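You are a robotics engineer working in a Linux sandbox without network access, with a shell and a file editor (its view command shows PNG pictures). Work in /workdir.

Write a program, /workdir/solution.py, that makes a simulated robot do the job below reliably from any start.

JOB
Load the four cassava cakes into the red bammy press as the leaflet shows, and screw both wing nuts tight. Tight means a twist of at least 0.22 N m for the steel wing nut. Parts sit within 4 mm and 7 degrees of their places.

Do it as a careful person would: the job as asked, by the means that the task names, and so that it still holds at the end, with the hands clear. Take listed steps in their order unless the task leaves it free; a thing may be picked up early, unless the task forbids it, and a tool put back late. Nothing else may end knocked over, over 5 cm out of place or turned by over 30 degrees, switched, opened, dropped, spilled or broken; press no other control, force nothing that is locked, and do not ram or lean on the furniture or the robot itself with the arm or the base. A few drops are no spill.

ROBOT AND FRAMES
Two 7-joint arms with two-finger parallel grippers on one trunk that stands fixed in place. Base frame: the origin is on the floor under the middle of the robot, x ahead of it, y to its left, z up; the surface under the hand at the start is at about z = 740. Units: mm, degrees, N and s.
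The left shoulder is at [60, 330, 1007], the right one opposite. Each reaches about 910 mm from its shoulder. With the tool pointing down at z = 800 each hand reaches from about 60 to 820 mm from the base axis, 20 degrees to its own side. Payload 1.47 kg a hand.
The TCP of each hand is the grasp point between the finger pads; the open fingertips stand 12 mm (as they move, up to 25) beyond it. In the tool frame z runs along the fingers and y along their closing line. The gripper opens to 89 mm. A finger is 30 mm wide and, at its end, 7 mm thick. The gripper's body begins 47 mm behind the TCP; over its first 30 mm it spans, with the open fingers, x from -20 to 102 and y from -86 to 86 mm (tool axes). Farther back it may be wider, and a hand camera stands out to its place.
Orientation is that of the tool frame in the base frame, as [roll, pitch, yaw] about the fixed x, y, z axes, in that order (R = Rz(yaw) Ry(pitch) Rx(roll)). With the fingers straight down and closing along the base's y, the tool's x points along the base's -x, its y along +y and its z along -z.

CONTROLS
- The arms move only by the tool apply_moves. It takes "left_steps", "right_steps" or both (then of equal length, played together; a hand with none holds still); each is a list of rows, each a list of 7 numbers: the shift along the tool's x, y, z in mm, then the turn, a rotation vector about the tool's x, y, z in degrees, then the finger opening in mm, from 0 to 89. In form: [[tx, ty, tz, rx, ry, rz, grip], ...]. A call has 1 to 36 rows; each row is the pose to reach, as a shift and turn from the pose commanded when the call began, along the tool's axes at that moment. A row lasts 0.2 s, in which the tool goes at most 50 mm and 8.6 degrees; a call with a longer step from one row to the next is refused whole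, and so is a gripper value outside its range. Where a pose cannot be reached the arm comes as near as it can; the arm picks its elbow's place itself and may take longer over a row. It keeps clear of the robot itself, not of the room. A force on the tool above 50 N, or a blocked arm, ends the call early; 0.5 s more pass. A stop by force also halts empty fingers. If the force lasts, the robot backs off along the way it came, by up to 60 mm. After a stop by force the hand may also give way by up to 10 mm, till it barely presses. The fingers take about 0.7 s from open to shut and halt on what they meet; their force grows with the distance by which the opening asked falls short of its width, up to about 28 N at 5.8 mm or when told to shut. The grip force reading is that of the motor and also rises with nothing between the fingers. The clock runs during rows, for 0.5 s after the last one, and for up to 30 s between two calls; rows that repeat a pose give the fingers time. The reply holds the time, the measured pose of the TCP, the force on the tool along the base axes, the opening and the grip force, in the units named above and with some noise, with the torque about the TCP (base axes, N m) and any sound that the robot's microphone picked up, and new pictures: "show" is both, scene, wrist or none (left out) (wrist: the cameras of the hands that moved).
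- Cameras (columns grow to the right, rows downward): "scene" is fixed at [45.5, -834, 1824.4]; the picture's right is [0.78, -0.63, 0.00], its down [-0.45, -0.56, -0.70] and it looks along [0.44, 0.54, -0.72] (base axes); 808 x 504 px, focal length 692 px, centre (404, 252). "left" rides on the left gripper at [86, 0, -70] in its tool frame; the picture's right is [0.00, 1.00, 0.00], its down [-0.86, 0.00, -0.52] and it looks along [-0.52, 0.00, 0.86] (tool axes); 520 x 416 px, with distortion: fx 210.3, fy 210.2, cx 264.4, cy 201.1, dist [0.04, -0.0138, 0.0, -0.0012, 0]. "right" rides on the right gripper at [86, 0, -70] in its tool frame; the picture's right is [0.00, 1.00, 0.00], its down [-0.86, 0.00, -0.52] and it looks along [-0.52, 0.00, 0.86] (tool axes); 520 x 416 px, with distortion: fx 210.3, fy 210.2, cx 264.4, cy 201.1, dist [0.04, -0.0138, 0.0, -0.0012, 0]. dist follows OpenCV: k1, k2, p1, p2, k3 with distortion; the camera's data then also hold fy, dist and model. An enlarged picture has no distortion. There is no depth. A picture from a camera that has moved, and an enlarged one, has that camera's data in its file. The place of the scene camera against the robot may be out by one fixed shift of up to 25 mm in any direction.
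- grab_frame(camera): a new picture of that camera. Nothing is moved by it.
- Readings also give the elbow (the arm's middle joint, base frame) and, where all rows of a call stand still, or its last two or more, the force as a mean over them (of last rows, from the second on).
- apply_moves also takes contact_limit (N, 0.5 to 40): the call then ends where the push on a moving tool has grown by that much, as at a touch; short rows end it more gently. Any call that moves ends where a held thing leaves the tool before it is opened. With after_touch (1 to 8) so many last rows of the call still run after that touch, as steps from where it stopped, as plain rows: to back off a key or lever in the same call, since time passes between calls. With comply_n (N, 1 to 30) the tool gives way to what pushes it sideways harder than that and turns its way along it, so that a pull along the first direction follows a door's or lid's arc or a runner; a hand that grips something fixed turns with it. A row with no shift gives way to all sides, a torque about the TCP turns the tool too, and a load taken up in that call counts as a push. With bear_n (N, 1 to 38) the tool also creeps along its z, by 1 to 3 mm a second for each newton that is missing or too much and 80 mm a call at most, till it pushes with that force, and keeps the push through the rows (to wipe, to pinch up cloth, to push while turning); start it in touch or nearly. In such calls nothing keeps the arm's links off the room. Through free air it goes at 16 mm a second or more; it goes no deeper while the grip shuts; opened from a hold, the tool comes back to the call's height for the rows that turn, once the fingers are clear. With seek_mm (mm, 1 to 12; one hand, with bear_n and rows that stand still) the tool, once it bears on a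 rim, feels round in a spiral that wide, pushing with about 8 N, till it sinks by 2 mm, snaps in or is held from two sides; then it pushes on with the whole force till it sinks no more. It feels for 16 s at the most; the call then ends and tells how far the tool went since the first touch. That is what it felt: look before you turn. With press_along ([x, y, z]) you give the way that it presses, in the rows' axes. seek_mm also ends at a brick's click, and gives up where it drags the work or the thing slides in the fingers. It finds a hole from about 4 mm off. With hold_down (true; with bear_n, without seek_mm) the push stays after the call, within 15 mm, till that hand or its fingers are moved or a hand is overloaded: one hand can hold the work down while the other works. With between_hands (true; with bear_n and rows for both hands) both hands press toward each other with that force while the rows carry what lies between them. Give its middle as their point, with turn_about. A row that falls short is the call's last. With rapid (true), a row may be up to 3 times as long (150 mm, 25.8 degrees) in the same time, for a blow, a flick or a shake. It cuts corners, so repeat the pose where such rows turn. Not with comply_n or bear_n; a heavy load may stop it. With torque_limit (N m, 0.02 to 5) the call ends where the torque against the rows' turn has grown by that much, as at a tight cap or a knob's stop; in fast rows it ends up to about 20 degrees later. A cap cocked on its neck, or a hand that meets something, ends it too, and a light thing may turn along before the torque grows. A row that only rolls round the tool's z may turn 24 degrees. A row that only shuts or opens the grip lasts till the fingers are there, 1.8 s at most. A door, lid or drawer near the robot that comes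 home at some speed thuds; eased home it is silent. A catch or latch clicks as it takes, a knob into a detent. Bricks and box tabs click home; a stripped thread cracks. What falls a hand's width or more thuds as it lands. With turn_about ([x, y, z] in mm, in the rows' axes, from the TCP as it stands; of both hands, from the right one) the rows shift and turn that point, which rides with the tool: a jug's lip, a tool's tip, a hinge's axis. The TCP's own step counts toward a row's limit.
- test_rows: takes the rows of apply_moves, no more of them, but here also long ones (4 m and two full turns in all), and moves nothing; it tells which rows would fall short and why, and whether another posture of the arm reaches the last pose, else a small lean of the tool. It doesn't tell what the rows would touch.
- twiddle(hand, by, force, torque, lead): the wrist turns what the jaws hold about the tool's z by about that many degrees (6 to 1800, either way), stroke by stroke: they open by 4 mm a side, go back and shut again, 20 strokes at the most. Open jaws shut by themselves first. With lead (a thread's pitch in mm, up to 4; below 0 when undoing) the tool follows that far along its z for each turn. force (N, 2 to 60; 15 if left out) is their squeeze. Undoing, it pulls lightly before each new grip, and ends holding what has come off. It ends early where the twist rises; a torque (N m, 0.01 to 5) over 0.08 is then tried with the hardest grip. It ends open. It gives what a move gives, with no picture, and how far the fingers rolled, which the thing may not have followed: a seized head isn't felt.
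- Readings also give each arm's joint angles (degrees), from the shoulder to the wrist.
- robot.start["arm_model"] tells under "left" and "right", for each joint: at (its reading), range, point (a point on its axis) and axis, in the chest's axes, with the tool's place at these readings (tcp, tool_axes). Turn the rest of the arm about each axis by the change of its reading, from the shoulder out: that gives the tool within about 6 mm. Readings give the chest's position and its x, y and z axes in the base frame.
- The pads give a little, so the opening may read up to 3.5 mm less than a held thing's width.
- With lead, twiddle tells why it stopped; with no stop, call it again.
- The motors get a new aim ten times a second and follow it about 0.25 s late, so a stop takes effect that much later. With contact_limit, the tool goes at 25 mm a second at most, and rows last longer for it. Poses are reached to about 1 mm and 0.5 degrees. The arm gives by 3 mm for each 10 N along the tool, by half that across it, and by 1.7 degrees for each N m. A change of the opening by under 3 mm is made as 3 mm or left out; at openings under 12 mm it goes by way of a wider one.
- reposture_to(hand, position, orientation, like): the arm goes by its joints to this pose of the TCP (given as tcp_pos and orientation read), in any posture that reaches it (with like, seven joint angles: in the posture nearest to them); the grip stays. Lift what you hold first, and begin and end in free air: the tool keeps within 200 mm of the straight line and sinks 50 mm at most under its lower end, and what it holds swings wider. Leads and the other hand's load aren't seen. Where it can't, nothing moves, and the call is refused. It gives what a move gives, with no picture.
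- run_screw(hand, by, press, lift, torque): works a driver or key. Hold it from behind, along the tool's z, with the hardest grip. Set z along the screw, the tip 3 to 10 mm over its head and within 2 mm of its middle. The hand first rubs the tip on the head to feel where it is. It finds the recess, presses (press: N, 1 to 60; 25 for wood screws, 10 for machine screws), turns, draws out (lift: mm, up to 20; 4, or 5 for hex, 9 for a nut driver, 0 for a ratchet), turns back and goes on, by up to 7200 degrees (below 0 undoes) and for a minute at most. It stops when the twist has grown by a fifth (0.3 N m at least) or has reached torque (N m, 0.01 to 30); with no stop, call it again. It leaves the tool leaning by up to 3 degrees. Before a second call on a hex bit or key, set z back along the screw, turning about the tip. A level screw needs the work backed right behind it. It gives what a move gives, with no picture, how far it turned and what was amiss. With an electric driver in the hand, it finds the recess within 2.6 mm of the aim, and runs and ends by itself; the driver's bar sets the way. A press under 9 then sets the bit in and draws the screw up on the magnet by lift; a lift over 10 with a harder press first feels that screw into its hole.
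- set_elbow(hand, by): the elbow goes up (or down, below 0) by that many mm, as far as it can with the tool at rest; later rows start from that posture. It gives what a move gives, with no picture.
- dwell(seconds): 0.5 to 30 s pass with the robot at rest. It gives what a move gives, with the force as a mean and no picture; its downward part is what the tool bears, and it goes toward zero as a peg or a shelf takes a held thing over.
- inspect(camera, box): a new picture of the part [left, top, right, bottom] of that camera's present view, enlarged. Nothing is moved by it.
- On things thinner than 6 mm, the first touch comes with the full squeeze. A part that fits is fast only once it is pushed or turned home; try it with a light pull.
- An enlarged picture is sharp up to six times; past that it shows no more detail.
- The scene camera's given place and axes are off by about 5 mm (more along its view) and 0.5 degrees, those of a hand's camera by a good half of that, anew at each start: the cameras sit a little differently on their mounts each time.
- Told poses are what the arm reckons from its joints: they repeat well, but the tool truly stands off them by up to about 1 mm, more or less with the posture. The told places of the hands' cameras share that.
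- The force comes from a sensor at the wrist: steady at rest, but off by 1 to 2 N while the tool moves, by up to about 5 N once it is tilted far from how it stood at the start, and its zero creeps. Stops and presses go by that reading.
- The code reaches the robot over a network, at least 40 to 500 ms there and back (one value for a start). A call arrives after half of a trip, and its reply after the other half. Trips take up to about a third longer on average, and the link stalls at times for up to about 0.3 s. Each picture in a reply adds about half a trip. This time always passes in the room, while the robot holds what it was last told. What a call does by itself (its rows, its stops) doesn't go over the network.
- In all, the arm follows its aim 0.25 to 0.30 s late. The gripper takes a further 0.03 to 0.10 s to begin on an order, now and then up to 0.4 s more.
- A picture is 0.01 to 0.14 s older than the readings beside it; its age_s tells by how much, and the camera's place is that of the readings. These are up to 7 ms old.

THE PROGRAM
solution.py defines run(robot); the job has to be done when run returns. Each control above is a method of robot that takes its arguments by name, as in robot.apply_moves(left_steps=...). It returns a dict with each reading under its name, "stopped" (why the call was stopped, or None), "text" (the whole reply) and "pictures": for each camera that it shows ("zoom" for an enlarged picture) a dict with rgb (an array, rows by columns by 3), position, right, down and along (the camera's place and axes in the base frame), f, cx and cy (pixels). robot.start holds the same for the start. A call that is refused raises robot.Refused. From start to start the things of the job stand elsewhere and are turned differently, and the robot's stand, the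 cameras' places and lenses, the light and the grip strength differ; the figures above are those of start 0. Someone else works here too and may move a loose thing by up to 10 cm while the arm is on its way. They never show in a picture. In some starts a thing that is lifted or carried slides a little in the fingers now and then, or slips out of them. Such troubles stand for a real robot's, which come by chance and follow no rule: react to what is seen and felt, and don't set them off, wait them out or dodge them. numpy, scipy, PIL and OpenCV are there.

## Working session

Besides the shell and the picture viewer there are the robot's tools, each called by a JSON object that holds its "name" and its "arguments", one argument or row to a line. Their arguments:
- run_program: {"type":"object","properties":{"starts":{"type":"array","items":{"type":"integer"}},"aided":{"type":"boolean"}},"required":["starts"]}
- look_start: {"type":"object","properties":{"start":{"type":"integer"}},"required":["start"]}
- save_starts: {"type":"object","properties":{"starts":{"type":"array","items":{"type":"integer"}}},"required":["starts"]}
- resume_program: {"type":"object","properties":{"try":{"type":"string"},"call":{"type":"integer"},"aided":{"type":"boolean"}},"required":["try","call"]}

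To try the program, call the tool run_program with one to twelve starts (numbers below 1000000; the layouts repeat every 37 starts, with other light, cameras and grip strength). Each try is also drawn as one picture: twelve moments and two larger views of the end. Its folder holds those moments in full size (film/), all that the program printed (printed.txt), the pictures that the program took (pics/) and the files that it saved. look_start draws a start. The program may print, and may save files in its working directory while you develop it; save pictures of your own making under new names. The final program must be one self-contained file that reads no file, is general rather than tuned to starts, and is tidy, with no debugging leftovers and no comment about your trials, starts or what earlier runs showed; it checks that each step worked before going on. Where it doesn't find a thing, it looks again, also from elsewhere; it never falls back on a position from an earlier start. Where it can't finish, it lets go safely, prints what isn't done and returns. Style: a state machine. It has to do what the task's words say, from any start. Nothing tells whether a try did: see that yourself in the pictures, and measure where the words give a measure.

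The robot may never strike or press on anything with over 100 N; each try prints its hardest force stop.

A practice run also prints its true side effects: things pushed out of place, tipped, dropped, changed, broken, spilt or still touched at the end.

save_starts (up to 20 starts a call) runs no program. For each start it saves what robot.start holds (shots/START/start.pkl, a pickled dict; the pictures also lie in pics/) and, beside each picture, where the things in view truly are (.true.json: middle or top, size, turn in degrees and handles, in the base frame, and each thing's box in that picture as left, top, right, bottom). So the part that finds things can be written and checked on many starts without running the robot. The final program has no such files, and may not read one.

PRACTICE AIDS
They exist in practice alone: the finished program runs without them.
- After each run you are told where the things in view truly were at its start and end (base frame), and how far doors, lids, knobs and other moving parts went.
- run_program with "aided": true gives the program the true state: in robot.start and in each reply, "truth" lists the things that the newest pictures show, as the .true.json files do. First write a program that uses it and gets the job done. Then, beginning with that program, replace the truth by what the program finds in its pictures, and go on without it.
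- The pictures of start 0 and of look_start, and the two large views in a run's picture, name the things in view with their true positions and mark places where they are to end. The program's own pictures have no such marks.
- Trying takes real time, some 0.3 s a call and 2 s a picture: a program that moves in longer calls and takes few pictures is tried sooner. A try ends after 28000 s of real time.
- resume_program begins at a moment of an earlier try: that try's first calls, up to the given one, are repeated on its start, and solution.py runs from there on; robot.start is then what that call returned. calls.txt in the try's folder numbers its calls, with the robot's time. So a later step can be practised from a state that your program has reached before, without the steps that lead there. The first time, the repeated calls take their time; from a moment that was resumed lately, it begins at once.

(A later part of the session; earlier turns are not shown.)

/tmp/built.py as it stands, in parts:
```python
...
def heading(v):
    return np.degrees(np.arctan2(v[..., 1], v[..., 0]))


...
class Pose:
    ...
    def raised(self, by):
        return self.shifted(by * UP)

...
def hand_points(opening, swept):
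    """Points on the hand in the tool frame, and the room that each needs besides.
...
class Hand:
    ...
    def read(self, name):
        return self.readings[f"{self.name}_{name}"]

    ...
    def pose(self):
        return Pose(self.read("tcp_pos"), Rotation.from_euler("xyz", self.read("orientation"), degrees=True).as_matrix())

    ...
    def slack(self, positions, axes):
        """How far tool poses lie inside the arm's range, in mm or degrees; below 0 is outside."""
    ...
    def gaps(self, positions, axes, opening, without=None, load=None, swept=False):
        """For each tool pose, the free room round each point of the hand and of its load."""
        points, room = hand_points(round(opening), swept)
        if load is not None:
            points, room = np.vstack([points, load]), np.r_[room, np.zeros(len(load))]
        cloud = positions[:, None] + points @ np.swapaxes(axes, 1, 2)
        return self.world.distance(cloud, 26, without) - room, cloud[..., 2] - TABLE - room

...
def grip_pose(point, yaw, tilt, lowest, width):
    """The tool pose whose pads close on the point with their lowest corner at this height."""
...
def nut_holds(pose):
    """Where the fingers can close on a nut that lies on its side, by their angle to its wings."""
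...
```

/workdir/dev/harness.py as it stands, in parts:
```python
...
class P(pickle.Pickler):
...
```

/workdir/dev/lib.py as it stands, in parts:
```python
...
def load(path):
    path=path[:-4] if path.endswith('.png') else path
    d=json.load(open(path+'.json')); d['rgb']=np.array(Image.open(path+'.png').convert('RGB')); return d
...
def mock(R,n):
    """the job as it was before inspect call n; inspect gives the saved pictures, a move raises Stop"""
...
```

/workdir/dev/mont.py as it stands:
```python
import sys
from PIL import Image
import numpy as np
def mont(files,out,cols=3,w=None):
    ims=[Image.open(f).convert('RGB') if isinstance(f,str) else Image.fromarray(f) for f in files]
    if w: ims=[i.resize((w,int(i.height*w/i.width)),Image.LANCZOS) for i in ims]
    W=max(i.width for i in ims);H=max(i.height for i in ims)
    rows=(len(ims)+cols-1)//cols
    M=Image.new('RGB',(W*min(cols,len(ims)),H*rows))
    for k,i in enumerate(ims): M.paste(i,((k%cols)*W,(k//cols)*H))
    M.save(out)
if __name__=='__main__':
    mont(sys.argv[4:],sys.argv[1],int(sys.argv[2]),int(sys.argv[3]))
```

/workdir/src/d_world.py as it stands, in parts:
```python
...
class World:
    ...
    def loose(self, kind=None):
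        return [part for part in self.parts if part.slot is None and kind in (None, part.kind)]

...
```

```bash
cd /workdir && cat src/e_hand.py
```

```text
# ---------------------------------------------------------------- the arms

class Trouble(Exception):
    """A step did not work out; the job looks again and goes on from what it then sees."""


def tool_axes(yaw, tilt):
    """Fingers down with the camera trailing the heading yaw; tilt leans the fingers toward it."""
    return about_z(yaw) @ turn(np.multiply.outer(tilt, [0.0, -1.0, 0.0])) @ np.diag([-1.0, 1.0, -1.0])


def straight(start, end, step):
    """Poses along the straight way from one pose to another, at most step mm apart."""
    vector = turn_vector(start.R.T @ end.R)
    count = int(max(np.linalg.norm(end.p - start.p) / step, np.linalg.norm(vector) / min(step, 7))) + 1
    return [Pose(start.p + (end.p - start.p) * s, start.R @ turn(vector * s)) for s in np.arange(1, count + 1) / count]


class Hand:
    """One arm with its gripper and camera."""

    def __init__(self, robot, name, readings, world):
        self.robot, self.name, self.readings, self.world = robot, name, readings, world
        self.side = 1 if name == "left" else -1
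        self.shoulder = np.add(readings["chest position"], (60, 330 * self.side, 0))
        self.asked = min(89.0, self.read("opening"))
        self.correction, self.calibrated = np.zeros(6), False
        place = self.shoulder + (500, 250 * self.side, 50)
        self.parking = Pose(place, tool_axes(heading(place - self.shoulder) + 90 * self.side, 0.0))

    def read(self, name):
        return self.readings[f"{self.name}_{name}"]

    @property
    def pose(self):
        return Pose(self.read("tcp_pos"), Rotation.from_euler("xyz", self.read("orientation"), degrees=True).as_matrix())

    def command(self, control, **arguments):
        reply = getattr(self.robot, control)(**arguments)
        self.readings.update(reply)
        return reply

    @property
    def gripping(self):
        return self.read("gripper_force") > 0.6

    # Reach

    def twist_of(self, positions, axes):
        """The tool's yaw against the arm's bearing, 0 to 360 over the range of the last joint."""
        return self.side * (heading(axes[..., 1]) - 90 - heading(positions - self.shoulder)) % 360

    @property
    def twist(self):
        joint = 180 + self.read("joint angles")[6]
        return joint + wrap(self.twist_of(self.pose.p, self.pose.R) - joint)

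    @property
    def winding(self):
        """How far the upper arm has wound out of the posture with the elbow on top."""
        return abs(self.read("joint angles")[2])

    def slack(self, positions, axes):
        """How far tool poses lie inside the arm's range, in mm or degrees; below 0 is outside."""
        z = axes[..., 2]
        wrist = positions - 247 * z - self.shoulder
        outward = toward(heading(wrist))
        forearm = outward
        for _ in range(3):
            inward = unit(dot(forearm, z)[..., None] * z - forearm)
            arm = wrist + 76 * inward
            length = np.linalg.norm(arm, axis=-1)
            drop = (np.arccos(np.clip((length ** 2 + 351 ** 2 - 298 ** 2) / (2 * 351 * length), -1, 1))
                    + np.radians(12.7) - np.arcsin(arm[..., 2] / length))[..., None]
            forearm = toward(heading(arm)) * np.cos(drop) - UP * np.sin(drop)
        return np.minimum.reduce([
            638 - length, flat_norm(arm) - 190, flat_norm(wrist + self.shoulder) - 290,
            3 * (angle_between(axes[..., 0], inward) - 10), 3 * (angle_between(z, forearm) - 18),
            angle_between(inward, outward) - 85])

    def gaps(self, positions, axes, opening, without=None, load=None, swept=False):
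        """For each tool pose, the free room round each point of the hand and of its load."""
        points, room = hand_points(round(opening), swept)
        if load is not None:
            points, room = np.vstack([points, load]), np.r_[room, np.zeros(len(load))]
        cloud = positions[:, None] + points @ np.swapaxes(axes, 1, 2)
        return self.world.distance(cloud, 26, without) - room, cloud[..., 2] - TABLE - room

    # Moving

    def follow(self, poses, **options):
        """Moves through the poses; gives the reason if the robot stopped on the way."""
        poses = list(poses)
        while poses:
            here, rows = self.pose, [np.zeros(6)]
            while poses and len(rows) <= 36:
                row = np.r_[here.local(poses[0].p), turn_vector(here.R.T @ poses[0].R)]
                if len(rows) > 1 and (np.linalg.norm(row[3:]) > 150 or np.linalg.norm(row[3:] - rows[-1][3:]) > 8.5):
                    break
                rows.append(row)
                poses.pop(0)
            steps = [[*map(float, row), float(self.asked)] for row in rows[1:]]
            stopped = self.command("apply_moves", **{f"{self.name}_steps": steps}, **options)["stopped"]
            if stopped:
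                return stopped
        return None

    def go(self, poses):
        """Follows the poses through free air and checks that it has arrived."""
        goal = poses[-1]
        stopped = self.follow([*poses, goal])
        if not stopped and 3 < self.pose.gap(goal)[0] < 20:
            stopped = self.follow([*straight(self.pose, goal, 10), goal])
        distance, angle = self.pose.gap(goal)
        if stopped or distance > 7 or angle > 3:
            raise Trouble(stopped or f"the {self.name} arm fell {distance:.0f} mm and {angle:.0f} degrees short")

    def go_straight(self, goal, step=20):
        self.go(straight(self.pose, goal, step))

    def settle(self, goal, tolerance=0.35):
        """Takes out what is left of the level distance to the goal."""
        for _ in range(3):
            if flat_distance(self.pose.p, goal.p) > tolerance:
                self.go([goal])

    def lower(self, goal, force, step=1.5):
        """Goes down gently until it is at the goal or meets this force; gives what is left."""
        self.follow(straight(self.pose, goal, step), contact_limit=force)
        return self.pose.p[2] - goal.p[2]

    def seek(self, width):
        """Bears down lightly and feels round in a spiral for the hole under what it holds."""
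        down = (-UP @ self.pose.R).tolist()
        self.follow([self.pose] * 2, bear_n=4.5, seek_mm=width, press_along=down)

    def wiggle(self):
        """Bears down a little and sways what it holds, so that it slips off a ledge."""
        pose = self.pose.raised(-1)
        swayed = [pose.turned(about_z(angle), pose.p) for angle in (0.8, -0.8)]
        swayed += [pose.shifted(side * pose.R[:, 1]) for side in (1.3, -1.3)]
        self.follow([*(pose for pose in swayed for _ in range(3)), pose])

    def rub(self, pose, force):
        """Bears down with this force and twists the fingers to and fro."""
        angles = np.r_[8:48:8, 48:-48:-8, -48:1:8].astype(float)
        self.follow([pose.turned(about_z(angle), pose.p) for angle in angles], bear_n=force)

    def roll(self, by, step, torque):
        """Turns the hand about its axis along the thread; tells whether this torque stopped it."""
        angles = np.linspace(0, by, min(36, int(abs(by) / step) + 1) + 1)[1:].tolist()
        steps = [[0.0, 0.0, max(0.0, angle) / 360 * THREAD_PITCH, 0.0, 0.0, angle, self.asked] for angle in angles]
        stopped = self.command("apply_moves", **{f"{self.name}_steps": steps}, torque_limit=torque)["stopped"]
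        if stopped and "torque" not in stopped:
            raise Trouble(stopped)
        return bool(stopped)

    def set_opening(self, opening, rows=1):
        self.asked = float(np.clip(opening, 0, 89))
        self.follow([self.pose] * rows)

    def pinch(self, width):
        """Shuts on something soft from close by, with about 2 N, and gives it time to settle."""
        for squeeze in (4.0, 5.5):
            for opening in (width + 3, width - squeeze, width - squeeze):
                self.set_opening(opening, rows=3)
            if self.read("gripper_force") > 0.9:
                return

    def travel(self, goal, opening=None, load=None):
        """Rises, swings round the shoulder as low as is safe, and sinks to the goal."""
        opening = self.asked if opening is None else opening
        start = self.pose
        way = self.way(start, goal, max(opening, self.read("opening")), load)
        rise = straight(start, way[0], 20) + way[:1] if way[0].p[2] > start.p[2] + 1 else []
        if rise and opening != self.asked:
            self.go(rise)
            rise = []
        self.asked = opening
        sink = way[-1:] + straight(way[-1], goal, 20) if way[-1].p[2] > goal.p[2] + 1 else []
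        self.go(rise + way + sink)

    def way(self, start, goal, opening, load):
        def described(pose, twist):
            offset = pose.p - self.shoulder
            yaw = heading(offset) + self.side * twist
            tilt = np.degrees(np.arctan2(pose.axis @ toward(yaw), -pose.axis[2]))
            return np.r_[heading(offset), flat_norm(offset), twist, tilt, turn_vector(tool_axes(yaw, tilt).T @ pose.R)]

        a, b = described(start, self.twist), described(goal, self.twist_of(goal.p, goal.R))
        least = min(0.0, self.slack(start.p, start.R), self.slack(goal.p, goal.R)) - 2
        fine = np.linspace(0, 1, 400)[:, None]
        early, late, first, middle, last = (np.clip(n * fine - k, 0, 1) for n, k in ((2, 0), (2, 1), (3, 0), (3, 1), (3, 2)))
        # When the twist changes, when the old tilt goes and when the new one comes.
        timings = ((fine, fine, fine), (early, early, early), (late, late, late), (middle, first, last))
        options = sorted((z + 0.2 * bulge + 2 * arch + 8 * timing, z, bulge, arch, timing)
                         for z in np.arange(min(start.p[2], goal.p[2]), 1150, 12)
                         for bulge, arch in product((0, 80, 170), (0, 80)) for timing in range(len(timings)))
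        shapes, bow = {}, np.sin(np.pi * fine)
        for _, z, bulge, arch, timing in options:
            if (bulge, timing) not in shapes:
                twisted, gone, come = timings[timing]
                values = (a * (1 - np.hstack([fine, fine, twisted, *[gone] * 4]))
                          + b * np.hstack([fine, fine, twisted, *[come] * 4]))
                radius = values[:, 1:2] - bulge * bow
                shapes[bulge, timing] = (self.shoulder + toward(values[:, 0]) * radius,
                                         tool_axes(values[:, 0] + self.side * values[:, 2], values[:, 3]) @ turn(values[:, 4:]))
            positions, axes = shapes[bulge, timing]
            positions[:, 2] = np.linspace(max(z, start.p[2]), max(z, goal.p[2]), len(fine)) + arch * bow[:, 0]
            turned = np.linalg.norm(np.diff(axes, axis=0), axis=(1, 2)) / np.radians(6.5) / np.sqrt(2)
            progress = np.r_[0, np.cumsum(np.maximum(np.linalg.norm(np.diff(positions, axis=0), axis=1) / 32, turned))]
            rows = np.searchsorted(progress, np.linspace(0, progress[-1], int(progress[-1]) + 2)).clip(max=len(fine) - 1)
            positions, axes = positions[rows], axes[rows]
            if self.slack(positions, axes).min() > least:
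                around, above = self.gaps(positions, axes, opening, load=load, swept=True)
                if around.min() > 11 and above.min() > 50:
                    return [Pose(p, R) for p, R in zip(positions, axes)]
        raise Trouble(f"the {self.name} arm has no free way")

    def untangle(self):
        """Brings the joints back to their usual posture, at the parking place."""
        orientation = Rotation.from_matrix(self.parking.R).as_euler("xyz", degrees=True)
        self.command("reposture_to", hand=self.name, position=self.parking.p.tolist(),
                     orientation=orientation.tolist(), like=[-27.0, 12.0, 0.0, 85.0, 0.0, 80.0, -90.0])

    def park(self):
        if self.pose.gap(self.parking)[0] > 10 and not (self.winding > 20 and self.pose.p[2] > 1040):
            self.travel(self.parking)
        if self.winding > 20:
            self.untangle()

    # Looking

    def view(self, box):
        reply = self.robot.inspect(camera=self.name, box=[int(value) for value in box])
        fingers = Shape(finger_solids(self.read("opening")) + PALM)
        return View(reply["pictures"]["zoom"], self.correction, [(fingers, self.pose)])

    def look(self, point, radius):
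        """An enlarged picture of what lies within the radius of this point."""
        there = (self.pose @ Pose(CAMERA_PLACE, CAMERA_AXES)).local(point)
        half = np.array([5, 4]) * np.clip(round(radius * CAMERA_FOCAL / there[2] / 4), 9, 52)
        centre = np.clip((there[:2] / there[2] * CAMERA_FOCAL + CAMERA_CENTRE).round(), half, CAMERA_SIZE - half)
        return self.view([*(centre - half), *(centre + half)])

    def viewpoint(self, point, distance, twists, slant=20):
        """The easiest pose from which the camera sees the point that far off the tool's axis."""
        twists, tilts = (grid.ravel() for grid in np.meshgrid(twists, np.arange(-30.0, 31, 10)))
        axes = tool_axes(heading(point - self.shoulder) + self.side * twists, tilts)
        positions = point - axes @ (CAMERA_PLACE + distance * turn([0, -slant, 0]) @ UP)
        around, above = self.gaps(positions, axes, 89, swept=True)
        slack = self.slack(positions, axes)
        costs = np.abs(tilts) + np.maximum(0, 25 - slack) + 0.05 * np.abs(self.twist_of(positions, axes) - self.twist)
        costs[(slack < 0) | (around.min(1) < 12) | (above.min(1) < 55)] = np.inf
        best = costs.argmin()
        return Pose(positions[best], axes[best]) if np.isfinite(costs[best]) else None

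    def calibrate(self, trust):
        """Finds how the camera sits on the hand, from the press's drain holes seen from three sides.

        The press's pose is fitted along, within trust (mm) of where it was thought to be.
        """
        press, sightings = self.world.press, []
        point = press([np.clip(press.local(self.shoulder)[0] - 20, -1, 1) * 33, 0, PLATE_TOP - TABLE])
        for first in (20, 100, 180, 260):
            pose = self.viewpoint(point, 200, np.arange(first, first + 51, 10.0)) if len(sightings) < 3 else None
            if pose:
                self.travel(pose)
                view = self.look(point, 110)
                places, pixels = drain_holes(view, press)
                sightings += [(view, places, pixels)] * (len(places) >= 9)
        if not sightings:
            return

        def moved(x):
            return Pose(press.p + (x[6], x[7], 0), about_z(x[8]) @ press.R)

        def misses(x):
            found = [(view.correct(x[:6]).project(moved(x)(places)) - pixels).ravel() for view, places, pixels in sightings]
            return np.concatenate([*found, 0.7 * x / (4, 4, 4, 0.5, 0.5, 0.5, trust, trust, trust / 8)])

        x = least_squares(misses, np.zeros(9), loss="soft_l1", f_scale=0.5).x
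        if np.median(np.abs(misses(x))) < 1:
            self.correction, self.calibrated = x[:6], True
            self.world.fixtures["press"] = moved(x)
```

```bash
cd /workdir && cat > /tmp/t2.py <<'E'
import sys; sys.path.insert(0,'/workdir/dev')
exec(open('/workdir/dev/lib.py').read())
R='/workdir/runs/037_start297'
for n in (290,309):
    job=mock(R,n); P=job.planner; P.spoilt=[]; P.known={}
    part=job.world.loose('nut')[0]; hand=job.hands[1]
    print({k:(v.p,heading(v.R[:,0])) for k,v in job.world.fixtures.items()}, [(p.kind,p.middle) for p in job.world.loose()])
    for hold,spec in list(zip(nut_holds(part.pose),NUT_HOLDS))[:4]:
        for way in (-90,90):
            for tilt in TILTS:
                yaw=heading(part.pose.R@hold.across)+way
                foot=part.pose(SHAPES['nut'].corners)[:,2].min()
                tool=grip_pose(part.pose(hold.point),yaw,tilt,foot+hold.lowest,hold.width)
                sl=hand.slack(tool.p[None],tool.R[None])[0]
                if sl<0: continue
                sa=hand.slack(tool.raised(105).p[None],tool.R[None])[0]
                ar,ab=hand.gaps(tool.p[None],tool.R[None],hold.width+8,part)
                pts,room=hand_points(round(hold.width+8),False)
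                k=ar[0].argmin()
                print(spec,round(yaw),tilt,'slack %.0f %.0f'%(sl,sa),'around %.1f above %.1f'%(ar.min(),ab.min()),pts[k].round(),tool(pts[k]).round())
E
python /tmp/t2.py; sed -n 1,140p src/d_world.py
```

```text
{'press': (array([ 663.4 , -141.03,  740.  ]), np.float64(89.64607822680034)), 'tray': (array([ 620.52, -489.48,  740.  ]), np.float64(68.84535671691022)), 'leaflet': (array([ 859.87, -130.63,  740.  ]), np.float64(-87.30981963952667))} [('nut', array([748.85,  65.78, 749.06]))]
(0, 0, 45) -174 -5 slack 1 -7 around 0.1 above 2.5 [-57.  22. -82.] [681.  37. 844.]
(0, 0, 45) -174 -10 slack 18 11 around -0.5 above 2.5 [-57.  22. -82.] [676.  36. 839.]
(0, 0, 45) -174 -20 slack 49 45 around -2.2 above 2.5 [-38.  39. -92.] [682.  20. 843.]
(0, 0, 45) -174 -30 slack 16 42 around -13.8 above 2.4 [-38.  54. -92.] [670.   3. 831.]
(0, 0, 45) -174 -38 slack 2 19 around -11.6 above 2.3 [-23.  54. -92.] [672.   4. 829.]
(0, 0, 45) -174 -45 slack 6 10 around -12.4 above 2.2 [ -8.  54. -92.] [673.   4. 829.]
(0, 0, 45) 6 5 slack 1 -7 around -3.4 above 2.5 [ 90. -22. -82.] [648.  33. 841.]
(0, 0, 45) 6 10 slack 18 11 around -2.2 above 2.5 [ 74. -22. -82.] [659.  35. 836.]
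(0, 0, 45) 6 20 slack 49 45 around -3.1 above 2.5 [ 74. -22. -82.] [651.  34. 822.]
(0, 0, 45) 6 30 slack 16 42 around -13.8 above 2.4 [ 38. -54. -92.] [670.   3. 831.]
(0, 0, 45) 6 38 slack 2 19 around -11.6 above 2.3 [ 23. -54. -92.] [672.   4. 829.]
(0, 0, 45) 6 45 slack 6 10 around -12.4 above -6.2 [  8. -54. -92.] [673.   4. 829.]
(90, 60, 10) -84 20 slack 9 3 around 12.0 above 1.8 [ -40.  -40. -190.] [706.  89. 963.]
(90, 60, 10) -84 30 slack 20 17 around 12.0 above 1.8 [ -40.  -40. -190.] [703. 124. 956.]
(90, 60, 10) -84 38 slack 25 25 around 12.0 above 1.8 [ -40.  -40. -190.] [700. 151. 946.]
(90, 60, 10) -84 45 slack 28 31 around 12.0 above -5.4 [ -40.  -40. -190.] [698. 174. 933.]
(90, 60, 10) 96 -20 slack 9 3 around 12.0 above 1.8 [ -40.  -40. -190.] [778. 172. 936.]
(90, 60, 10) 96 -30 slack 20 17 around 12.0 above 1.8 [ -40.  -40. -190.] [775. 201. 916.]
(90, 60, 10) 96 -38 slack 25 25 around 12.0 above 1.8 [ -40.  -40. -190.] [773. 222. 896.]
(90, 60, 10) 96 -45 slack 28 31 around 12.0 above 1.7 [ -40.  -40. -190.] [771. 239. 877.]
(17, 30, 45) -157 -10 slack 11 3 around -5.6 above 2.5 [-57.   7. -82.] [681.  31. 839.]
(17, 30, 45) -157 -20 slack 34 30 around -9.3 above 2.4 [-57.   7. -82.] [673.  27. 827.]
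(17, 30, 45) -157 -30 slack 54 54 around -10.7 above 2.4 [-57.  22. -99.] [660.   6. 828.]
(17, 30, 45) -157 -38 slack 48 66 around -13.7 above 2.3 [ -38.   39. -106.] [668.  -9. 831.]
(17, 30, 45) -157 -45 slack 52 59 around -11.9 above 2.2 [ -23.   54. -106.] [675. -22. 829.]
(17, 30, 45) 23 10 slack 11 3 around -13.2 above 2.5 [ 74. -14. -78.] [669.  19. 832.]
(17, 30, 45) 23 20 slack 34 30 around -11.4 above 2.4 [ 74. -14. -89.] [658.  14. 828.]
(17, 30, 45) 23 30 slack 54 54 around -10.5 above 2.4 [ 57. -22. -99.] [660.   6. 828.]
(17, 30, 45) 23 38 slack 48 66 around -13.7 above 2.3 [  38.  -39. -106.] [668.  -9. 831.]
(17, 30, 45) 23 45 slack 52 59 around -12.3 above -6.2 [ 98. -14. -66.] [637.   5. 747.]
(33, 25, 45) -141 -20 slack 15 9 around -8.0 above 2.3 [-57.  -7. -82.] [679.  23. 828.]
(33, 25, 45) -141 -30 slack 28 26 around -10.9 above 2.2 [-57.   7. -99.] [673.  -1. 828.]
(33, 25, 45) -141 -38 slack 35 36 around -13.9 above 2.2 [ -38.   -8. -106.] [664.  11. 831.]
(33, 25, 45) -141 -45 slack 38 42 around -11.7 above 2.1 [ -38.   23. -121.] [668. -25. 829.]
(33, 25, 45) 39 20 slack 15 9 around -13.6 above 2.3 [  98.  -14. -101.] [657. -22. 831.]
(33, 25, 45) 39 30 slack 28 26 around -12.1 above 2.2 [110. -14. -66.] [654. -25. 773.]
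(33, 25, 45) 39 38 slack 35 36 around -18.0 above 2.2 [ 90. -22. -82.] [663. -29. 780.]
(33, 25, 45) 39 45 slack 38 42 around -17.7 above -6.0 [ 90. -22. -99.] [651. -38. 776.]
{'press': (array([ 663.4 , -141.03,  740.  ]), np.float64(89.64607822680034)), 'tray': (array([ 620.52, -489.48,  740.  ]), np.float64(68.84535671691022)), 'leaflet': (array([ 859.87, -130.63,  740.  ]), np.float64(-87.30981963952667))} [('nut', array([752.92,  60.31, 749.02]))]
(0, 0, 45) -151 -20 slack 20 15 around -8.6 above 0.8 [-57.  -7. -82.] [677.  26. 826.]
(0, 0, 45) -151 -30 slack 37 37 around -10.4 above 0.7 [-38.  -8. -92.] [676.  26. 829.]
(0, 0, 45) -151 -38 slack 48 50 around -12.1 above 0.6 [ -38.   23. -106.] [674. -10. 829.]
(0, 0, 45) -151 -45 slack 54 60 around -11.9 above 0.5 [ -24.   22. -116.] [667. -13. 833.]
(0, 0, 45) 29 20 slack 20 15 around -13.3 above 0.8 [ 90. -22. -99.] [659. -17. 830.]
(0, 0, 45) 29 30 slack 37 37 around -10.4 above 0.7 [ 38.   8. -92.] [676.  26. 829.]
(0, 0, 45) 29 38 slack 48 50 around -12.1 above 0.6 [  38.  -23. -106.] [674. -10. 829.]
(0, 0, 45) 29 45 slack 54 60 around -12.1 above -7.8 [  25.  -22. -116.] [667. -13. 833.]
(90, 60, 10) -60 10 slack 5 -3 around 2.5 above 1.4 [ -5. -70. -65.] [688.  34. 834.]
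(90, 60, 10) -60 20 slack 30 25 around 2.4 above 1.4 [ -5. -70. -53.] [686.  37. 822.]
(90, 60, 10) -60 30 slack 46 53 around 3.9 above 1.4 [-16. -70. -42.] [688.  33. 815.]
(90, 60, 10) -60 38 slack 37 55 around 6.3 above 1.4 [-16. -70. -42.] [683.  41. 814.]
(90, 60, 10) -60 45 slack 39 49 around 12.0 above -5.8 [ -40.  -40. -190.] [662. 139. 933.]
(90, 60, 10) 120 -10 slack 5 -3 around 2.5 above 1.4 [  5.  70. -65.] [688.  34. 834.]
(90, 60, 10) 120 -20 slack 30 25 around 2.4 above 1.4 [  5.  70. -53.] [686.  37. 822.]
(90, 60, 10) 120 -30 slack 46 53 around 3.9 above 1.4 [ 16.  70. -42.] [688.  33. 815.]
(90, 60, 10) 120 -38 slack 37 55 around 6.3 above 1.4 [ 16.  70. -42.] [683.  41. 814.]
(90, 60, 10) 120 -45 slack 39 49 around 12.0 above 1.4 [ -40.  -40. -190.] [703. 228. 876.]
(17, 30, 45) -133 -30 slack 7 4 around -10.8 above 0.7 [-41. -22. -99.] [675.  11. 834.]
(17, 30, 45) -133 -38 slack 10 10 around -12.0 above 0.6 [ -38.  -23. -106.] [664.   2. 829.]
(17, 30, 45) -133 -45 slack 11 14 around -13.9 above 0.5 [ -57.    7. -116.] [666. -41. 810.]
(17, 30, 45) 47 30 slack 7 4 around -20.0 above 0.7 [110. -14. -78.] [667. -50. 781.]
(17, 30, 45) 47 38 slack 10 10 around -23.0 above 0.6 [ 90.  -7. -82.] [669. -38. 778.]
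(17, 30, 45) 47 45 slack 11 14 around -20.8 above -7.9 [  86.    0. -101.] [654. -43. 779.]
# ---------------------------------------------------------------- what stands on the table

COUNT = {"ring": 4, "cake": 4, "plunger": 4, "bar": 1, "nut": 2}
# In the press: the height of a part's foot, and of the rim that it has to pass.
FOOT = {"ring": PLATE_TOP, "cake": PLATE_TOP, "plunger": 782.0, "bar": 822.0, "nut": 846.6}
RIM = {"ring": RIM_TOP, "cake": 796.0, "plunger": 796.0, "bar": STUD_TOP, "nut": STUD_TOP}
# How a part can lie when it has fallen over: the lean of its axis, and its roll about that axis.
FALLEN = {"ring": ((90, 0),), "cake": ((90, 0),), "plunger": ((90, 0), (111, 0)),
          "nut": ((90, 0), (90, 19), (90, -19), (122, 0))}
GOOD_FIT, FAIR_FIT = 0.55, 0.48
# A part counts as being in its slot only if so many points of its outline are in view.
LEAST_OUTLINE = {"ring": 100, "cake": 25, "plunger": 60, "bar": 100, "nut": 70}

Patch = namedtuple("Patch", "at size area pixels")

CELL = 3.0
MAP = np.stack(np.meshgrid(np.arange(150, 1080, CELL), np.arange(-990, 690, CELL), 0.0, indexing="ij"), -1)[:, :, 0]


def top_view(views, test, z):
    """A map of the level z: the share of views whose colour there passes the test (NaN: unseen)."""
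    votes, seen = np.zeros(MAP.shape[:2]), np.zeros(MAP.shape[:2])
    for view in views:
        pixels = view.project(MAP + z * UP)
        inside = view.contains(pixels)
        votes += inside * test(*np.moveaxis(view.sample(view.field("colour"), pixels), -1, 0))
        seen += inside
    return np.where(seen > 0, votes / np.maximum(seen, 1), np.nan)


def best_rectangle(image, half_length, half_width, angles, allowed=True):
    """The pose of the rectangle that best fits a patch of a map, its middle where allowed, and how well it does."""
    image = np.nan_to_num(image, nan=0.3).astype(np.float32)
    reach = int((np.hypot(half_length, half_width) + 20) / CELL)
    line = np.arange(-reach, reach + 1) * CELL
    grid = np.stack(np.meshgrid(line, line, 0.0, indexing="ij"), -1)[:, :, 0]

    def match(angle):
        outside = (np.abs(grid @ about_z(angle))[..., :2] - (half_length, half_width)).max(-1)
        inner = np.clip(0.5 - outside / CELL, 0, 1) * (outside > -20)
        band = np.clip(0.5 + outside / CELL, 0, 1) * (outside < 14)
        scores = cv2.filter2D(image, -1, (inner / inner.sum() - band / band.sum()).astype(np.float32)) * allowed
        return scores.max(), angle, np.unravel_index(scores.argmax(), scores.shape)

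    rough = max(match(angle) for angle in angles)[1]
    score, angle, cell = max(match(angle) for angle in rough + np.arange(-2.5, 2.6, 0.5))
    return Pose(MAP[cell] + TABLE * UP, about_z(angle)), score


def drain_holes(view, press):
    """The drain holes that a picture shows: their places on the press and their pixels."""
    red, scale = cv2.GaussianBlur(view.rgb[..., 0], (0, 0), 0.6), view.scale(press.p)
    darkness = (1 - red / (cv2.medianBlur(red, 2 * int(5 * scale) + 1) + 1.0)).astype(np.float32)
    spots = np.minimum(cv2.GaussianBlur(darkness, (0, 0), 0.6 * scale), 0.25)
    shifts, places, pixels = disc(13, 0.6), [], []
    for seat in SEATS:
        holes = toward(np.arange(0.0, 360, 60)) * DRAIN_RADIUS + (seat, 0, PLATE_TOP - TABLE)
        shift = shifts[view.sample(spots, view.project(press(holes) + shifts[:, None])).sum(1).argmax()]
        found = []
        for hole in holes:
            pixel, reach = view.project(press(hole) + shift), int(3.6 * view.scale(press(hole))) + 1
            if view.contains(pixel, reach + 1):
                u, v = pixel.round().astype(int) - reach
                patch = darkness[v:v + 2 * reach + 1, u:u + 2 * reach + 1]
                weights = np.clip(patch / max(patch.max(), 1e-3) - 0.35, 0, 0.4)
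                if patch.max() > 0.2 and weights.sum() - weights[1:-1, 1:-1].sum() < 0.1:
                    found.append((hole, np.tensordot(np.indices(patch.shape)[::-1], weights, 2) / weights.sum() + (u, v)))
        if len(found) >= 4:
            places += [hole for hole, _ in found]
            pixels += [pixel for _, pixel in found]
    return np.array(places), np.array(pixels)


def looks_like(view, kind, pose):
    """Whether the picture has the colour of this kind of part where it would be, or the bar's holes."""
    covered = view.cover(SHAPES[kind].solids, pose)
    for shape, place in view.screens:
        covered &= ~view.cover(shape.solids, place)
    if not covered.any():
        return False
    if kind == "bar":
        return view.fit(SHAPES["bar end"], pose, (1, 1, 0.01, 0.01, 0.01, 0.01)).quality > 0.4
    if kind == "cake" and np.median(view.field("colour")[covered]) < 0.95:
        return False
    red, _, blue = np.median(view.field("soft")[covered], axis=0) + 4
    low, high = {"plunger": (1.35, 9), "cake": (0.85, 1.6), "nut": (0.6, 1.45)}.get(kind, (0, 99))
    return low < red / blue < high


def foreign(view, bed, scale):
    """Mask of what lies on the red press or the brown bar and is not of its colour."""
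    red, green, blue = np.moveaxis(np.log(view.field("colour")), -1, 0)
    kernel = np.ones((int(5 * scale) + 1,) * 2, np.uint8)
    bed = cv2.erode(bed.astype(np.uint8), kernel) > 0
    if not bed.any():
        return bed
    pale = red - green < 0.35 * np.median((red - green)[bed])
    yellow = green - blue > np.median((green - blue)[bed]) + 0.25
    return cv2.morphologyEx((bed & (pale | yellow)).astype(np.uint8), cv2.MORPH_OPEN, kernel[::2, ::2]) > 0


def without_lines(view, mask):
    """The mask of edges without the long straight ones, such as those of shadows."""
    blur = 12 * np.clip(view.scale(view.lift(view.limits / 2, TABLE)), 1, 4)
    weights = np.dstack([unit(view.field("grain")) * mask[..., None], mask]).astype(np.float32)
    weights = cv2.GaussianBlur(weights, (0, 0), blur)
    return mask & (flat_norm(weights) < 0.8 * weights[..., 2])


def stood_up(pose, rest=0.0):
    """The pose turned about its foot, the shortest way, until only this rest of a lean is left."""
    return pose.turned(turn(unit(np.cross(pose.axis, UP)) * (pose.lean - rest)), pose.p)


class Part:
    """A ring, cake, plunger, bar or nut; slot is its place in the press once it sits there."""

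    def __init__(self, kind, pose, sharpness=0.0, slot=None, propped=False):
        self.kind, self.shape, self.pose = kind, SHAPES[kind], pose
        self.sharpness, self.slot, self.propped, self.last_view = sharpness, slot, propped, None

    @property
    def middle(self):
        return self.pose(self.shape.middle)

    @property
    def upright(self):
        return self.pose.lean < 25


class World:
    """The press, the tray, the leaflet and the parts, as the pictures have shown them."""

    def __init__(self):
        self.fixtures, self.parts = {}, []

    @property
    def press(self):
        return self.fixtures["press"]
```

```bash
cd /workdir
python - <<'E'
import json,glob
for s in range(20):
    things={}
    for f in glob.glob(f'/workdir/shots/{s}/pics/*.true.json'):
        d=json.load(open(f))
        if s==0 and 'scene' in f: print(str(d)[:900])
    break
E
grep -h "move nut" runs/03[4-7]_start*/log.txt | awk '{c=$7; print}' | sed 's/.*move nut//' | sort -k3,3n | awk '$3>60' | cut -c1-90
```

```text
{'time_s': 0.0, 'things': [{'name': 'press ring', 'centre': [602.0, 244.0, 758.0], 'size': [51.0, 51.0, 36.0], 'yaw': 135.0, 'tilt': 0, 'foot_top_z': [740.0, 776.0], 'box': [288, 186, 311, 212]}, {'name': 'cassava cake', 'centre': [616.0, -384.0, 755.0], 'size': [42.0, 42.0, 22.0], 'yaw': -90.0, 'tilt': 0, 'foot_top_z': [744.0, 766.0], 'box': [481, 361, 504, 386]}, {'name': 'wooden plunger', 'centre': [659.0, 132.0, 760.0], 'size': [43.0, 43.0, 40.0], 'yaw': -44.0, 'tilt': 0, 'foot_top_z': [740.0, 780.0], 'box': [338, 204, 357, 225]}, {'name': 'press ring', 'centre': [437.0, 197.0, 758.0], 'size': [51.0, 51.0, 36.0], 'yaw': -73.0, 'tilt': 0, 'foot_top_z': [740.0, 776.0], 'box': [234, 228, 261, 256]}, {'name': 'cassava cake', 'centre': [616.0, -464.0,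 755.0], 'size': [42.0, 42.0, 22.0], 'yaw': -90.0, 'tilt': 0, 'foot_top_z': [744.0, 766.0], 'box': [511, 390, 536, 416]}, {'name': 'wooden p
 left None 64 [758.39 192.42 749.05] 93 tilt 10 58
 left None 65 [749.54 188.27 749.  ] 87 tilt 5 58
 left None 65 [776.03  56.91 749.07] 88 tilt 20 42
 left None 67 [824.42 306.04 748.85] 90 tilt 20 42
 right None 69 [ 748.82 -318.24  748.94] 91 tilt 0 58
 left None 75 [826.64 302.74 748.97] 93 tilt 20 42
 left None 76 [767.77 100.22 748.99] 90 tilt 30 2
 left None 78 [775.12  56.51 749.09] 92 tilt 20 42
 left None 79 [716.68  -5.87 749.01] 91 tilt 10 21
 left None 79 [717.06  -3.4  749.06] 90 tilt 10 22
 left None 80 [825.74 306.96 748.99] 93 tilt 20 42
 left None 86 [628.42 147.93 748.89] 91 tilt 5 58
 right None 86 [732.64 -60.93 749.02] 91 tilt 20 11
 right None 87 [ 658.93 -161.85  749.03] 88 tilt 5 58
 left None 98 [855.77 148.34 748.99] 93 tilt 45 16
 left None 101 [717.3   -4.54 749.1 ] 90 tilt 10 10
 left None 101 [857.75 148.39 748.96] 89 tilt 45 12
 left None 102 [716.18  -4.14 749.07] 91 tilt 10 10
 left None 108 [414.72 -81.92 748.99] 90 tilt 5 59
 right None 108 [ 786.41 -399.98  748.98] 93 tilt 10 10
 right None 108 [732.05 -60.32 749.08] 91 tilt 10 10
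 left None 109 [414.64 -76.36 748.87] 91 tilt 5 59
 left None 110 [403.37 -79.28 748.95] 91 tilt 5 59
 left None 110 [599.13  86.69 749.3 ] 89 tilt 5 59
 left None 114 [594.06  93.49 748.6 ] 91 tilt 5 59
 right None 114 [ 484.03 -272.21  749.  ] 90 tilt 5 59
 left None 115 [390.77 -16.84 749.03] 91 tilt 5 59
 left None 115 [668.48 218.85 748.93] 91 tilt 5 59
 left None 116 [606.18 160.02 748.91] 92 tilt 0 61
 left None 116 [653.46 381.46 748.95] 90 tilt 5 59
 right None 118 [380.89  21.72 748.93] 91 tilt 5 59
 left None 119 [751.53  64.25 749.07] 89 tilt 10 58
 right None 122 [ 645.1  -261.25  859.05] 90 tilt 0 61
 left None 124 [613.94 162.79 749.05] 95 tilt 5 59
 left None 124 [614.11 163.11 748.99] 94 tilt 5 59
 right None 125 [ 489.6  -397.57  748.94] 91 tilt 0 61
 left None 139 [ 513.52 -106.11  749.04] 90 tilt 5 32
 left None 141 [ 513.56 -106.55  749.01] 89 tilt 5 34
 left None 141 [761.83 199.63 748.98] 88 tilt 5 59
 left None 150 [594.41  88.91 747.95] 122 tilt 30 58
 left None 154 [533.43 194.52 747.99] 122 tilt 38 58
 left None 159 [786.59 293.81 747.93] 123 tilt 30 58
 right None 162 [658.41 -18.79 849.39] 122 tilt 30 58
 left None 218 [828.7  140.42 748.96] 90 tilt 38 44
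 left None 221 [748.85  65.78 749.06] 90 tilt 30 50
 left None 327 [630.73 152.09 748.93] 80 tilt 0 0
 right None 375 [ 658.69 -163.06  749.08] 89 tilt 0 0
 left None 394 [814.57 220.7  748.99] 88 tilt 20 20
 left None 396 [748.66  61.42 749.07] 90 tilt 10 10
 left None 407 [752.92  60.31 749.02] 88 tilt 10 10
 left None 447 [756.08  57.26 749.03] 91 tilt 10 10
 left None 459 [755.71  49.6  749.12] 90 tilt 10 10
 left None 505 [760.16  52.53 749.07] 90 tilt 20 20
 left None 531 [755.19  40.71 748.98] 88 tilt 30 30
 left None 548 [759.4   49.88 749.01] 89 tilt 20 20
 left None 574 [758.77  45.49 748.99] 90 tilt 30 30
```

```bash
cd /workdir && sed -n 140,460p src/d_world.py
```

```text
    def loose(self, kind=None):
        return [part for part in self.parts if part.slot is None and kind in (None, part.kind)]

    def seated(self, kind):
        return {part.slot: part for part in self.parts if part.kind == kind and part.slot is not None}

    def free_slots(self, kind):
        return [slot for slot in range(COUNT[kind]) if slot not in self.seated(kind)]

    def missing(self):
        return [kind for kind, count in COUNT.items() if sum(p.kind == kind for p in self.parts) < count]

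    def bodies(self, without=None):
        return ([(SHAPES[name], pose) for name, pose in self.fixtures.items()]
                + [(part.shape, part.pose) for part in self.parts if part is not without])

    def screens(self, point, without=None, but=()):
        """What may hide things near this point."""
        return [(shape, pose) for shape, pose in self.bodies(without)
                if shape not in but and flat_distance(pose(shape.middle), point) < shape.size + 90]

    def floor(self, point):
        tray = self.fixtures.get("tray")
        return TRAY_FLOOR if tray and np.abs(tray.local(point)[:2]).max() < TRAY_HALF else TABLE

    def distance(self, points, limit, without=None):
        """Distance of each point from the nearest thing over the table, up to the limit."""
        flat = points.reshape(-1, 3)
        result = np.full(len(flat), float(limit))
        low = np.flatnonzero(flat[:, 2] < STUD_TOP + 30 + limit)
        for shape, pose in self.bodies(without):
            corners = pose(shape.corners)
            near = low if corners[:, 2].max() < STUD_TOP + 30 else np.arange(len(flat))
            for axis in (1, 0, 2):
                values = flat[near, axis]
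                near = near[(values > corners[:, axis].min() - limit) & (values < corners[:, axis].max() + limit)]
            if len(near):
                result[near] = np.minimum(result[near], shape.distance(pose.local(flat[near]), limit))
        return result.reshape(points.shape[:-1])

    def refined(self, views, name, pose):
        """The pose of a large thing by its edges, in the view that shows most of them."""
        fits = [view.locate(SHAPES[name], [pose], 6, screens=self.screens(pose.p, but=[SHAPES[name]]))
                for view in views if len(view.visible(SHAPES[name], pose)[0]) > 30]
        fits = [fit for fit in fits if fit.quality > GOOD_FIT and fit.pose.gap(pose)[0] < 10]
        return max(fits, key=lambda fit: fit.quality * fit.count).pose if fits else pose

    def find_fixtures(self, views):
        """Finds the press, the tray and the leaflet by colour and size."""
        if "press" not in self.fixtures:
            red = top_view(views, lambda r, g, b: r > 1.5 * np.maximum(g, b), PLATE_TOP - 2)
            pose, score = best_rectangle(red, *PLATE_HALF, np.arange(0, 180, 4.0))
            if score < 0.5:
                return
            self.fixtures["press"] = self.refined(views, "press", pose)

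        blue = top_view(views, lambda r, g, b: b > 1.5 * r, TRAY_TOP - 3)
        pose, score = best_rectangle(blue, TRAY_HALF, TRAY_HALF, np.arange(0, 90, 4.0), self.on_table(MAP, 40))
        if score > 0.4:
            self.fixtures["tray"] = self.refined(views, "tray", pose)

        white = top_view(views, lambda r, g, b: np.minimum(r, b) > 1.3, TABLE)
        pose, score = best_rectangle(white, LEAFLET_WIDTH / 2, 7, np.arange(-150, -30, 4.0), self.on_table(MAP, 40))
        if score > 0.3:
            self.fixtures["leaflet"] = self.refined(views, "leaflet", pose @ Pose([0, -7, 0]))

    def find_bar(self, views):
        """Finds the bar, while it is loose, by colour and size."""
        if self.seated("bar"):
            return
        self.parts = [part for part in self.parts if part.kind != "bar"]
        brown = top_view(views, lambda r, g, b: r > 1.12 * g, TABLE + 15)
        brown[(np.abs(self.press.local(MAP)[..., :2]) < np.add(PLATE_HALF, 6)).all(-1)] = 0
        pose, score = best_rectangle(brown, 172, 18, np.arange(0, 180, 4.0), self.on_table(MAP, 10))
        if score > 0.5:
            self.parts.append(Part("bar", self.refined(views, "bar", pose)))

    def on_table(self, points, margin=0.0):
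        return (np.abs(points - self.press.p)[..., :2] < WORKPLACE - margin).all(-1)

    def slot_pose(self, kind, slot):
        ring = self.seated("ring").get(slot) if kind in ("cake", "plunger") else None
        place = ring.pose.p if ring else self.press(({"bar": (0,), "nut": STUDS}.get(kind, SEATS)[slot], 0, 0))
        return Pose([place[0], place[1], FOOT[kind]], self.press.R)

    def sight_ring(self, view, slot, screens):
        """Measures a seated ring anew, since each camera has small errors of its own; False if it is not there."""
        ring = self.seated("ring").get(slot)
        if ring is None:
            return False
        screens = screens + [(part.shape, part.pose) for part in self.parts if part.slot is not None and part is not ring]
        fit = view.locate(ring.shape, [ring.pose], 5, (3, 3, 0.8, 0.01, 0.01, 0.01), screens)
        note("target", round(fit.quality, 2), fit.count, fit.pose.p - ring.pose.p)  #dev
        draw(view, ring.shape, fit.pose, screens, True)  #dev
        if fit.quality > GOOD_FIT:
            ring.pose = Pose([*fit.pose.p[:2], FOOT["ring"]])
        return fit.quality > GOOD_FIT or fit.count < LEAST_OUTLINE["ring"]

    def in_slot(self, view, kind, slot):
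        """The part of this kind, if the view shows one sitting squarely in this slot."""
        if kind in ("cake", "plunger"):
            self.sight_ring(view, slot, [(SHAPES[kind], self.slot_pose(kind, slot))])
        shape, seat = SHAPES["cake top" if kind == "cake" else kind], self.slot_pose(kind, slot)
        screens = [(part.shape, part.pose) for part in self.parts if part.slot is not None and part.kind != kind]
        poses = [seat @ Pose(np.zeros(3), about_z(angle)) for angle in (range(0, 180, 4) if kind == "nut" else [0])]
        lean = 5 if kind == "nut" else 0.4 if kind == "bar" else 1
        play = {"cake": 2.5, "plunger": 2.5, "nut": 6.0}.get(kind, 4.5)
        fit = view.locate(shape, poses, play, (1.5, 1.5, 1.5, lean, lean, 10 if kind == "nut" else 0.5), screens)
        note("in slot", kind, slot, round(fit.quality, 2), fit.count, fit.pose.p - seat.p, "lean", round(fit.pose.lean, 1))  #dev
        draw(view, shape, fit.pose, screens)  #dev
        square = (flat_distance(fit.pose.p, seat.p) < play + 1 and abs(fit.pose.p[2] - seat.p[2]) < 4
                  and fit.pose.lean < 3 + 2 * lean)
        clear = fit.quality > {"cake": 0.82, "bar": FAIR_FIT}.get(kind, 0.6) and fit.count > LEAST_OUTLINE[kind]
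        if square and clear and (kind != "cake" or self.filled(view, slot)):
            return Part(kind, Pose([*fit.pose.p[:2], seat.p[2]], stood_up(fit.pose).R), slot=slot)
        return None

    def filled(self, view, slot):
        """Whether something hides the red floor of a seated ring."""
        ring = self.seated("ring")[slot]
        floor = disc(19, 2) + 0.5 * UP
        pixels = view.project(ring.pose(floor[~ring.shape.hides(floor, ring.pose.local(view.eye))]))
        pixels = pixels[view.contains(pixels)]
        if len(pixels) < 20:
            return False
        red, green, _ = view.sample(view.field("colour"), pixels[None])[0].T
        return np.mean(red > 1.25 * green) < 0.3

    def rest_poses(self, kind, at, fallen, turns=None):
        shape, floor = SHAPES[kind], self.floor(at)
        if fallen:
            turns = turns or range(0, 180 if kind in ("ring", "cake") else 360, 15)
            return [shape.resting(about_z(a) @ turn([lean, 0, 0]) @ about_z(roll), at, floor)
                    for lean, roll in FALLEN[kind] for a in turns]
        return [shape.resting(about_z(a), at, floor) for a in (range(0, 180, 6) if kind == "nut" else [0])]

    def recognise(self, view, kind, poses, radius, freedom=None, without=None):
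        """The best fit of a loose part near these poses; its quality is 0 if the colour is wrong."""
        shape = SHAPES[kind]
        if freedom is None and poses[0].lean > 25:
            freedom = (20, 20, 0.5, 4, 4, 20)
        elif freedom is None:
            freedom = ON_THE_FLAT if kind in ("nut", "bar") else SLIDING
        fit = view.locate(shape, poses, radius, freedom, self.screens(poses[0].p, without))
        seen = fit.count > (0.4 if without else 0.6) * len(shape.outline(fit.pose, view.eye)[0])
        return fit if seen and looks_like(view, kind, fit.pose) else fit._replace(quality=0.0)

    def clutter(self, view):
        """Mask of what a picture shows besides the known things."""
        mask = view.field("edge") > max(6.0, 2.6 * view.field("floor"))
        beds = [(SHAPES["press"], self.press)] + [(part.shape, part.pose) for part in self.parts if part.kind == "bar"]
        for shape, pose in beds:
            mask &= ~view.cover(shape.solids, pose, 3.5)
            if self.missing():
                mask |= foreign(view, view.cover(shape.solids[:1], pose), view.scale(pose.p))
        mask &= ~view.cover(SHAPES["press"].solids[5:], self.press, 3.5)
        for shape, pose in view.screens + self.bodies():
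            if all(shape is not bed for bed, _ in beds):
                mask &= ~view.cover(shape.solids[1:] if shape is SHAPES["tray"] else shape.solids, pose, 3.5)
        return mask

    def refit(self, view, part):
        """The fit of a known part in this view, also if it has rolled, tipped or settled since."""
        poses = [part.pose]
        if not part.upright and not part.propped:
            poses += self.rest_poses(part.kind, part.middle, True, [heading(part.pose.axis) + 90])
        fit = self.recognise(view, part.kind, poses, 10, FREELY if part.propped else None, part)
        for fallen in (False, True) if part.propped or (part.kind == "nut" and fit.quality < 0.7) else ():
            flat = self.recognise(view, part.kind, self.rest_poses(part.kind, part.middle, fallen), 10, None, part)
            if flat.quality > max(FAIR_FIT, fit.quality - 0.15 * part.propped):
                fit, part.propped = flat, False
        return fit

    def observe(self, view):
        """Brings the loose parts up to date: those that are there, gone or new in this view."""
        doubted = []
        for part in self.loose():
            inside = view.contains(view.project(part.pose(part.shape.corners)))
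            slant = angle_between(view.eye - part.middle, UP)
            if (inside.mean() < 0.45 and not view.contains(view.project(part.middle))
                    or view.scale(part.middle) < 0.6 or slant > 72):
                continue
            fit = self.refit(view, part)
            if fit.quality > (FAIR_FIT if part.propped or part.kind == "nut" else GOOD_FIT):
                part.last_view = view
                sharpness = view.scale(part.middle) * fit.quality * np.sqrt(fit.count)
                if sharpness > 0.7 * part.sharpness or fit.pose.gap(part.pose)[0] > 2:
                    part.pose, part.sharpness = fit.pose, sharpness
            elif (part.kind != "bar" and inside.all() and slant < 58
                  and fit.count > 0.75 * len(part.shape.outline(fit.pose, view.eye)[0])):
                doubted.append(part)
        self.parts = [part for part in self.parts if part not in doubted]
        self.find_small_things(view)
        clutter = self.clutter(view)
        self.parts += [part for part in doubted
                       if clutter[view.cover(part.shape.solids, part.pose, 1)].mean() > 0.12]

    def patches(self, view):
        """The unexplained patches of a picture, the largest first."""
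        mask = without_lines(view, self.clutter(view)).astype(np.uint8)
        count, labels = cv2.connectedComponents(cv2.dilate(mask, np.ones((7, 7), np.uint8)))
        found = []
        for label in range(1, count):
            pixels = np.nonzero((labels == label) & (mask > 0))
            spots = view.lift(np.c_[pixels[::-1]], TABLE + 18)
            at = (spots.min(0) + spots.max(0)) / 2
            patch = Patch(at, flat_norm(spots - at).max(), len(spots) / view.scale(at) ** 2, pixels)
            if 7 < patch.size < 110 and patch.area > 30 and self.on_table(at):
                found.append(patch)
        return sorted(found, key=lambda patch: -patch.area)

    def find_small_things(self, view, lost=None):
        """Tries the outlines of the small parts on each patch; of a lost kind, in any pose."""
        tried = []
        while len(tried) < (4 if lost else 30) and lost in (None, *self.missing()):
            fresh = [patch for patch in self.patches(view) if all(flat_distance(patch.at, old) > 3 for old in tried)]
            if not fresh:
                return
            tried.append(fresh[0].at)
            part = self.identify_lost(view, lost, fresh[0]) if lost else self.identify(view, fresh[0])
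            if part:
                part.last_view = view
                self.parts.append(part)

    def flat_fit(self, view, patch, kind, fallen):
        """The fit of a part that rests on the table or the tray at this patch; of quality 0 if it cannot be."""
        shape, radius = SHAPES[kind], max(12, patch.size - 8) if kind == "nut" else max(22, patch.size)
        fit = self.recognise(view, kind, self.rest_poses(kind, patch.at, fallen), radius)
        middle = fit.pose(shape.middle)
        possible = self.distance(middle[None], 12)[0] > 4 and self.on_table(middle)
        if kind == "nut":
            # Its small outline also fits a piece of a larger thing, so it has to explain the patch.
            possible = (possible and view.contains(view.project(fit.pose(shape.corners))).all()
                        and view.cover(shape.solids, fit.pose, 4)[patch.pixels].mean() > 0.8)
        return fit._replace(quality=fit.quality * possible)

    def identify(self, view, patch):
        """The part that rests flat at this patch, if there is one."""
        rounds = [([("ring", False), ("cake", False), ("plunger", False)], 0.78),
                  ([("nut", False), ("nut", True)], GOOD_FIT),
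                  ([(kind, True) for kind in ("ring", "cake", "plunger") if kind in self.missing()], 0.7)]
        fits = []
        for trials, needed in rounds:
            fits += [(kind, self.flat_fit(view, patch, kind, fallen)) for kind, fallen in trials]
            good = [(kind, fit) for kind, fit in fits if fit.quality > needed]
            if good:
                kind, fit = max(good, key=lambda pair: pair[1].quality ** 4 * pair[1].count)
                return Part(kind, fit.pose, view.scale(patch.at) * fit.quality * np.sqrt(fit.count))
        return None

    def identify_lost(self, view, kind, patch):
        """A lost part at this patch: one that shows only faintly, lies on top of something or leans on it."""
        flat = max((self.flat_fit(view, patch, kind, fallen) for fallen in (False, True)), key=lambda fit: fit.quality)
        if flat.quality > FAIR_FIT:
            return Part(kind, flat.pose)
        shape, fits = SHAPES[kind], []
        leans = np.arange(0, 91 if kind in ("ring", "cake") else 181, 22.5)
        axes = [about_z(a) @ turn([lean, 0, 0]) @ about_z(spin) for lean in leans
                for a in (range(0, 360, 30) if lean % 180 else [0])
                for spin in ([0] if kind != "nut" else (0, 60, 120) if lean % 180 else range(0, 180, 20))]
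        for level in (TABLE + 4, PLATE_TOP + 3, RIM["cake"], FOOT["bar"] + 18):
            middle = view.lift(view.project(patch.at), level + shape.middle[2] + 2)
            if level < PLATE_TOP or self.distance(middle[None], 60)[0] < shape.size + 12:
                poses = [Pose(middle - R @ shape.middle, R) for R in axes]
                fit = self.recognise(view, kind, poses, max(16, patch.size - 10), FREELY)
                corners = fit.pose(shape.corners)
                gap = min(corners[:, 2].min() - TABLE, self.distance(corners, 30).min())
                note("propped", kind, level, round(fit.quality, 2), fit.count, fit.pose(shape.middle), round(fit.pose.lean), "gap", round(gap, 1))  #dev
                if fit.quality > FAIR_FIT and -5 < gap < 10:
                    fits.append(fit)
        if not fits:
            return None
        pose = max(fits, key=lambda fit: fit.quality).pose
        if kind in ("ring", "cake") and pose.lean > 90:
            pose = pose.turned(turn(180 * pose.R[:, 0]), pose(shape.middle))
        return Part(kind, pose, propped=True)
```

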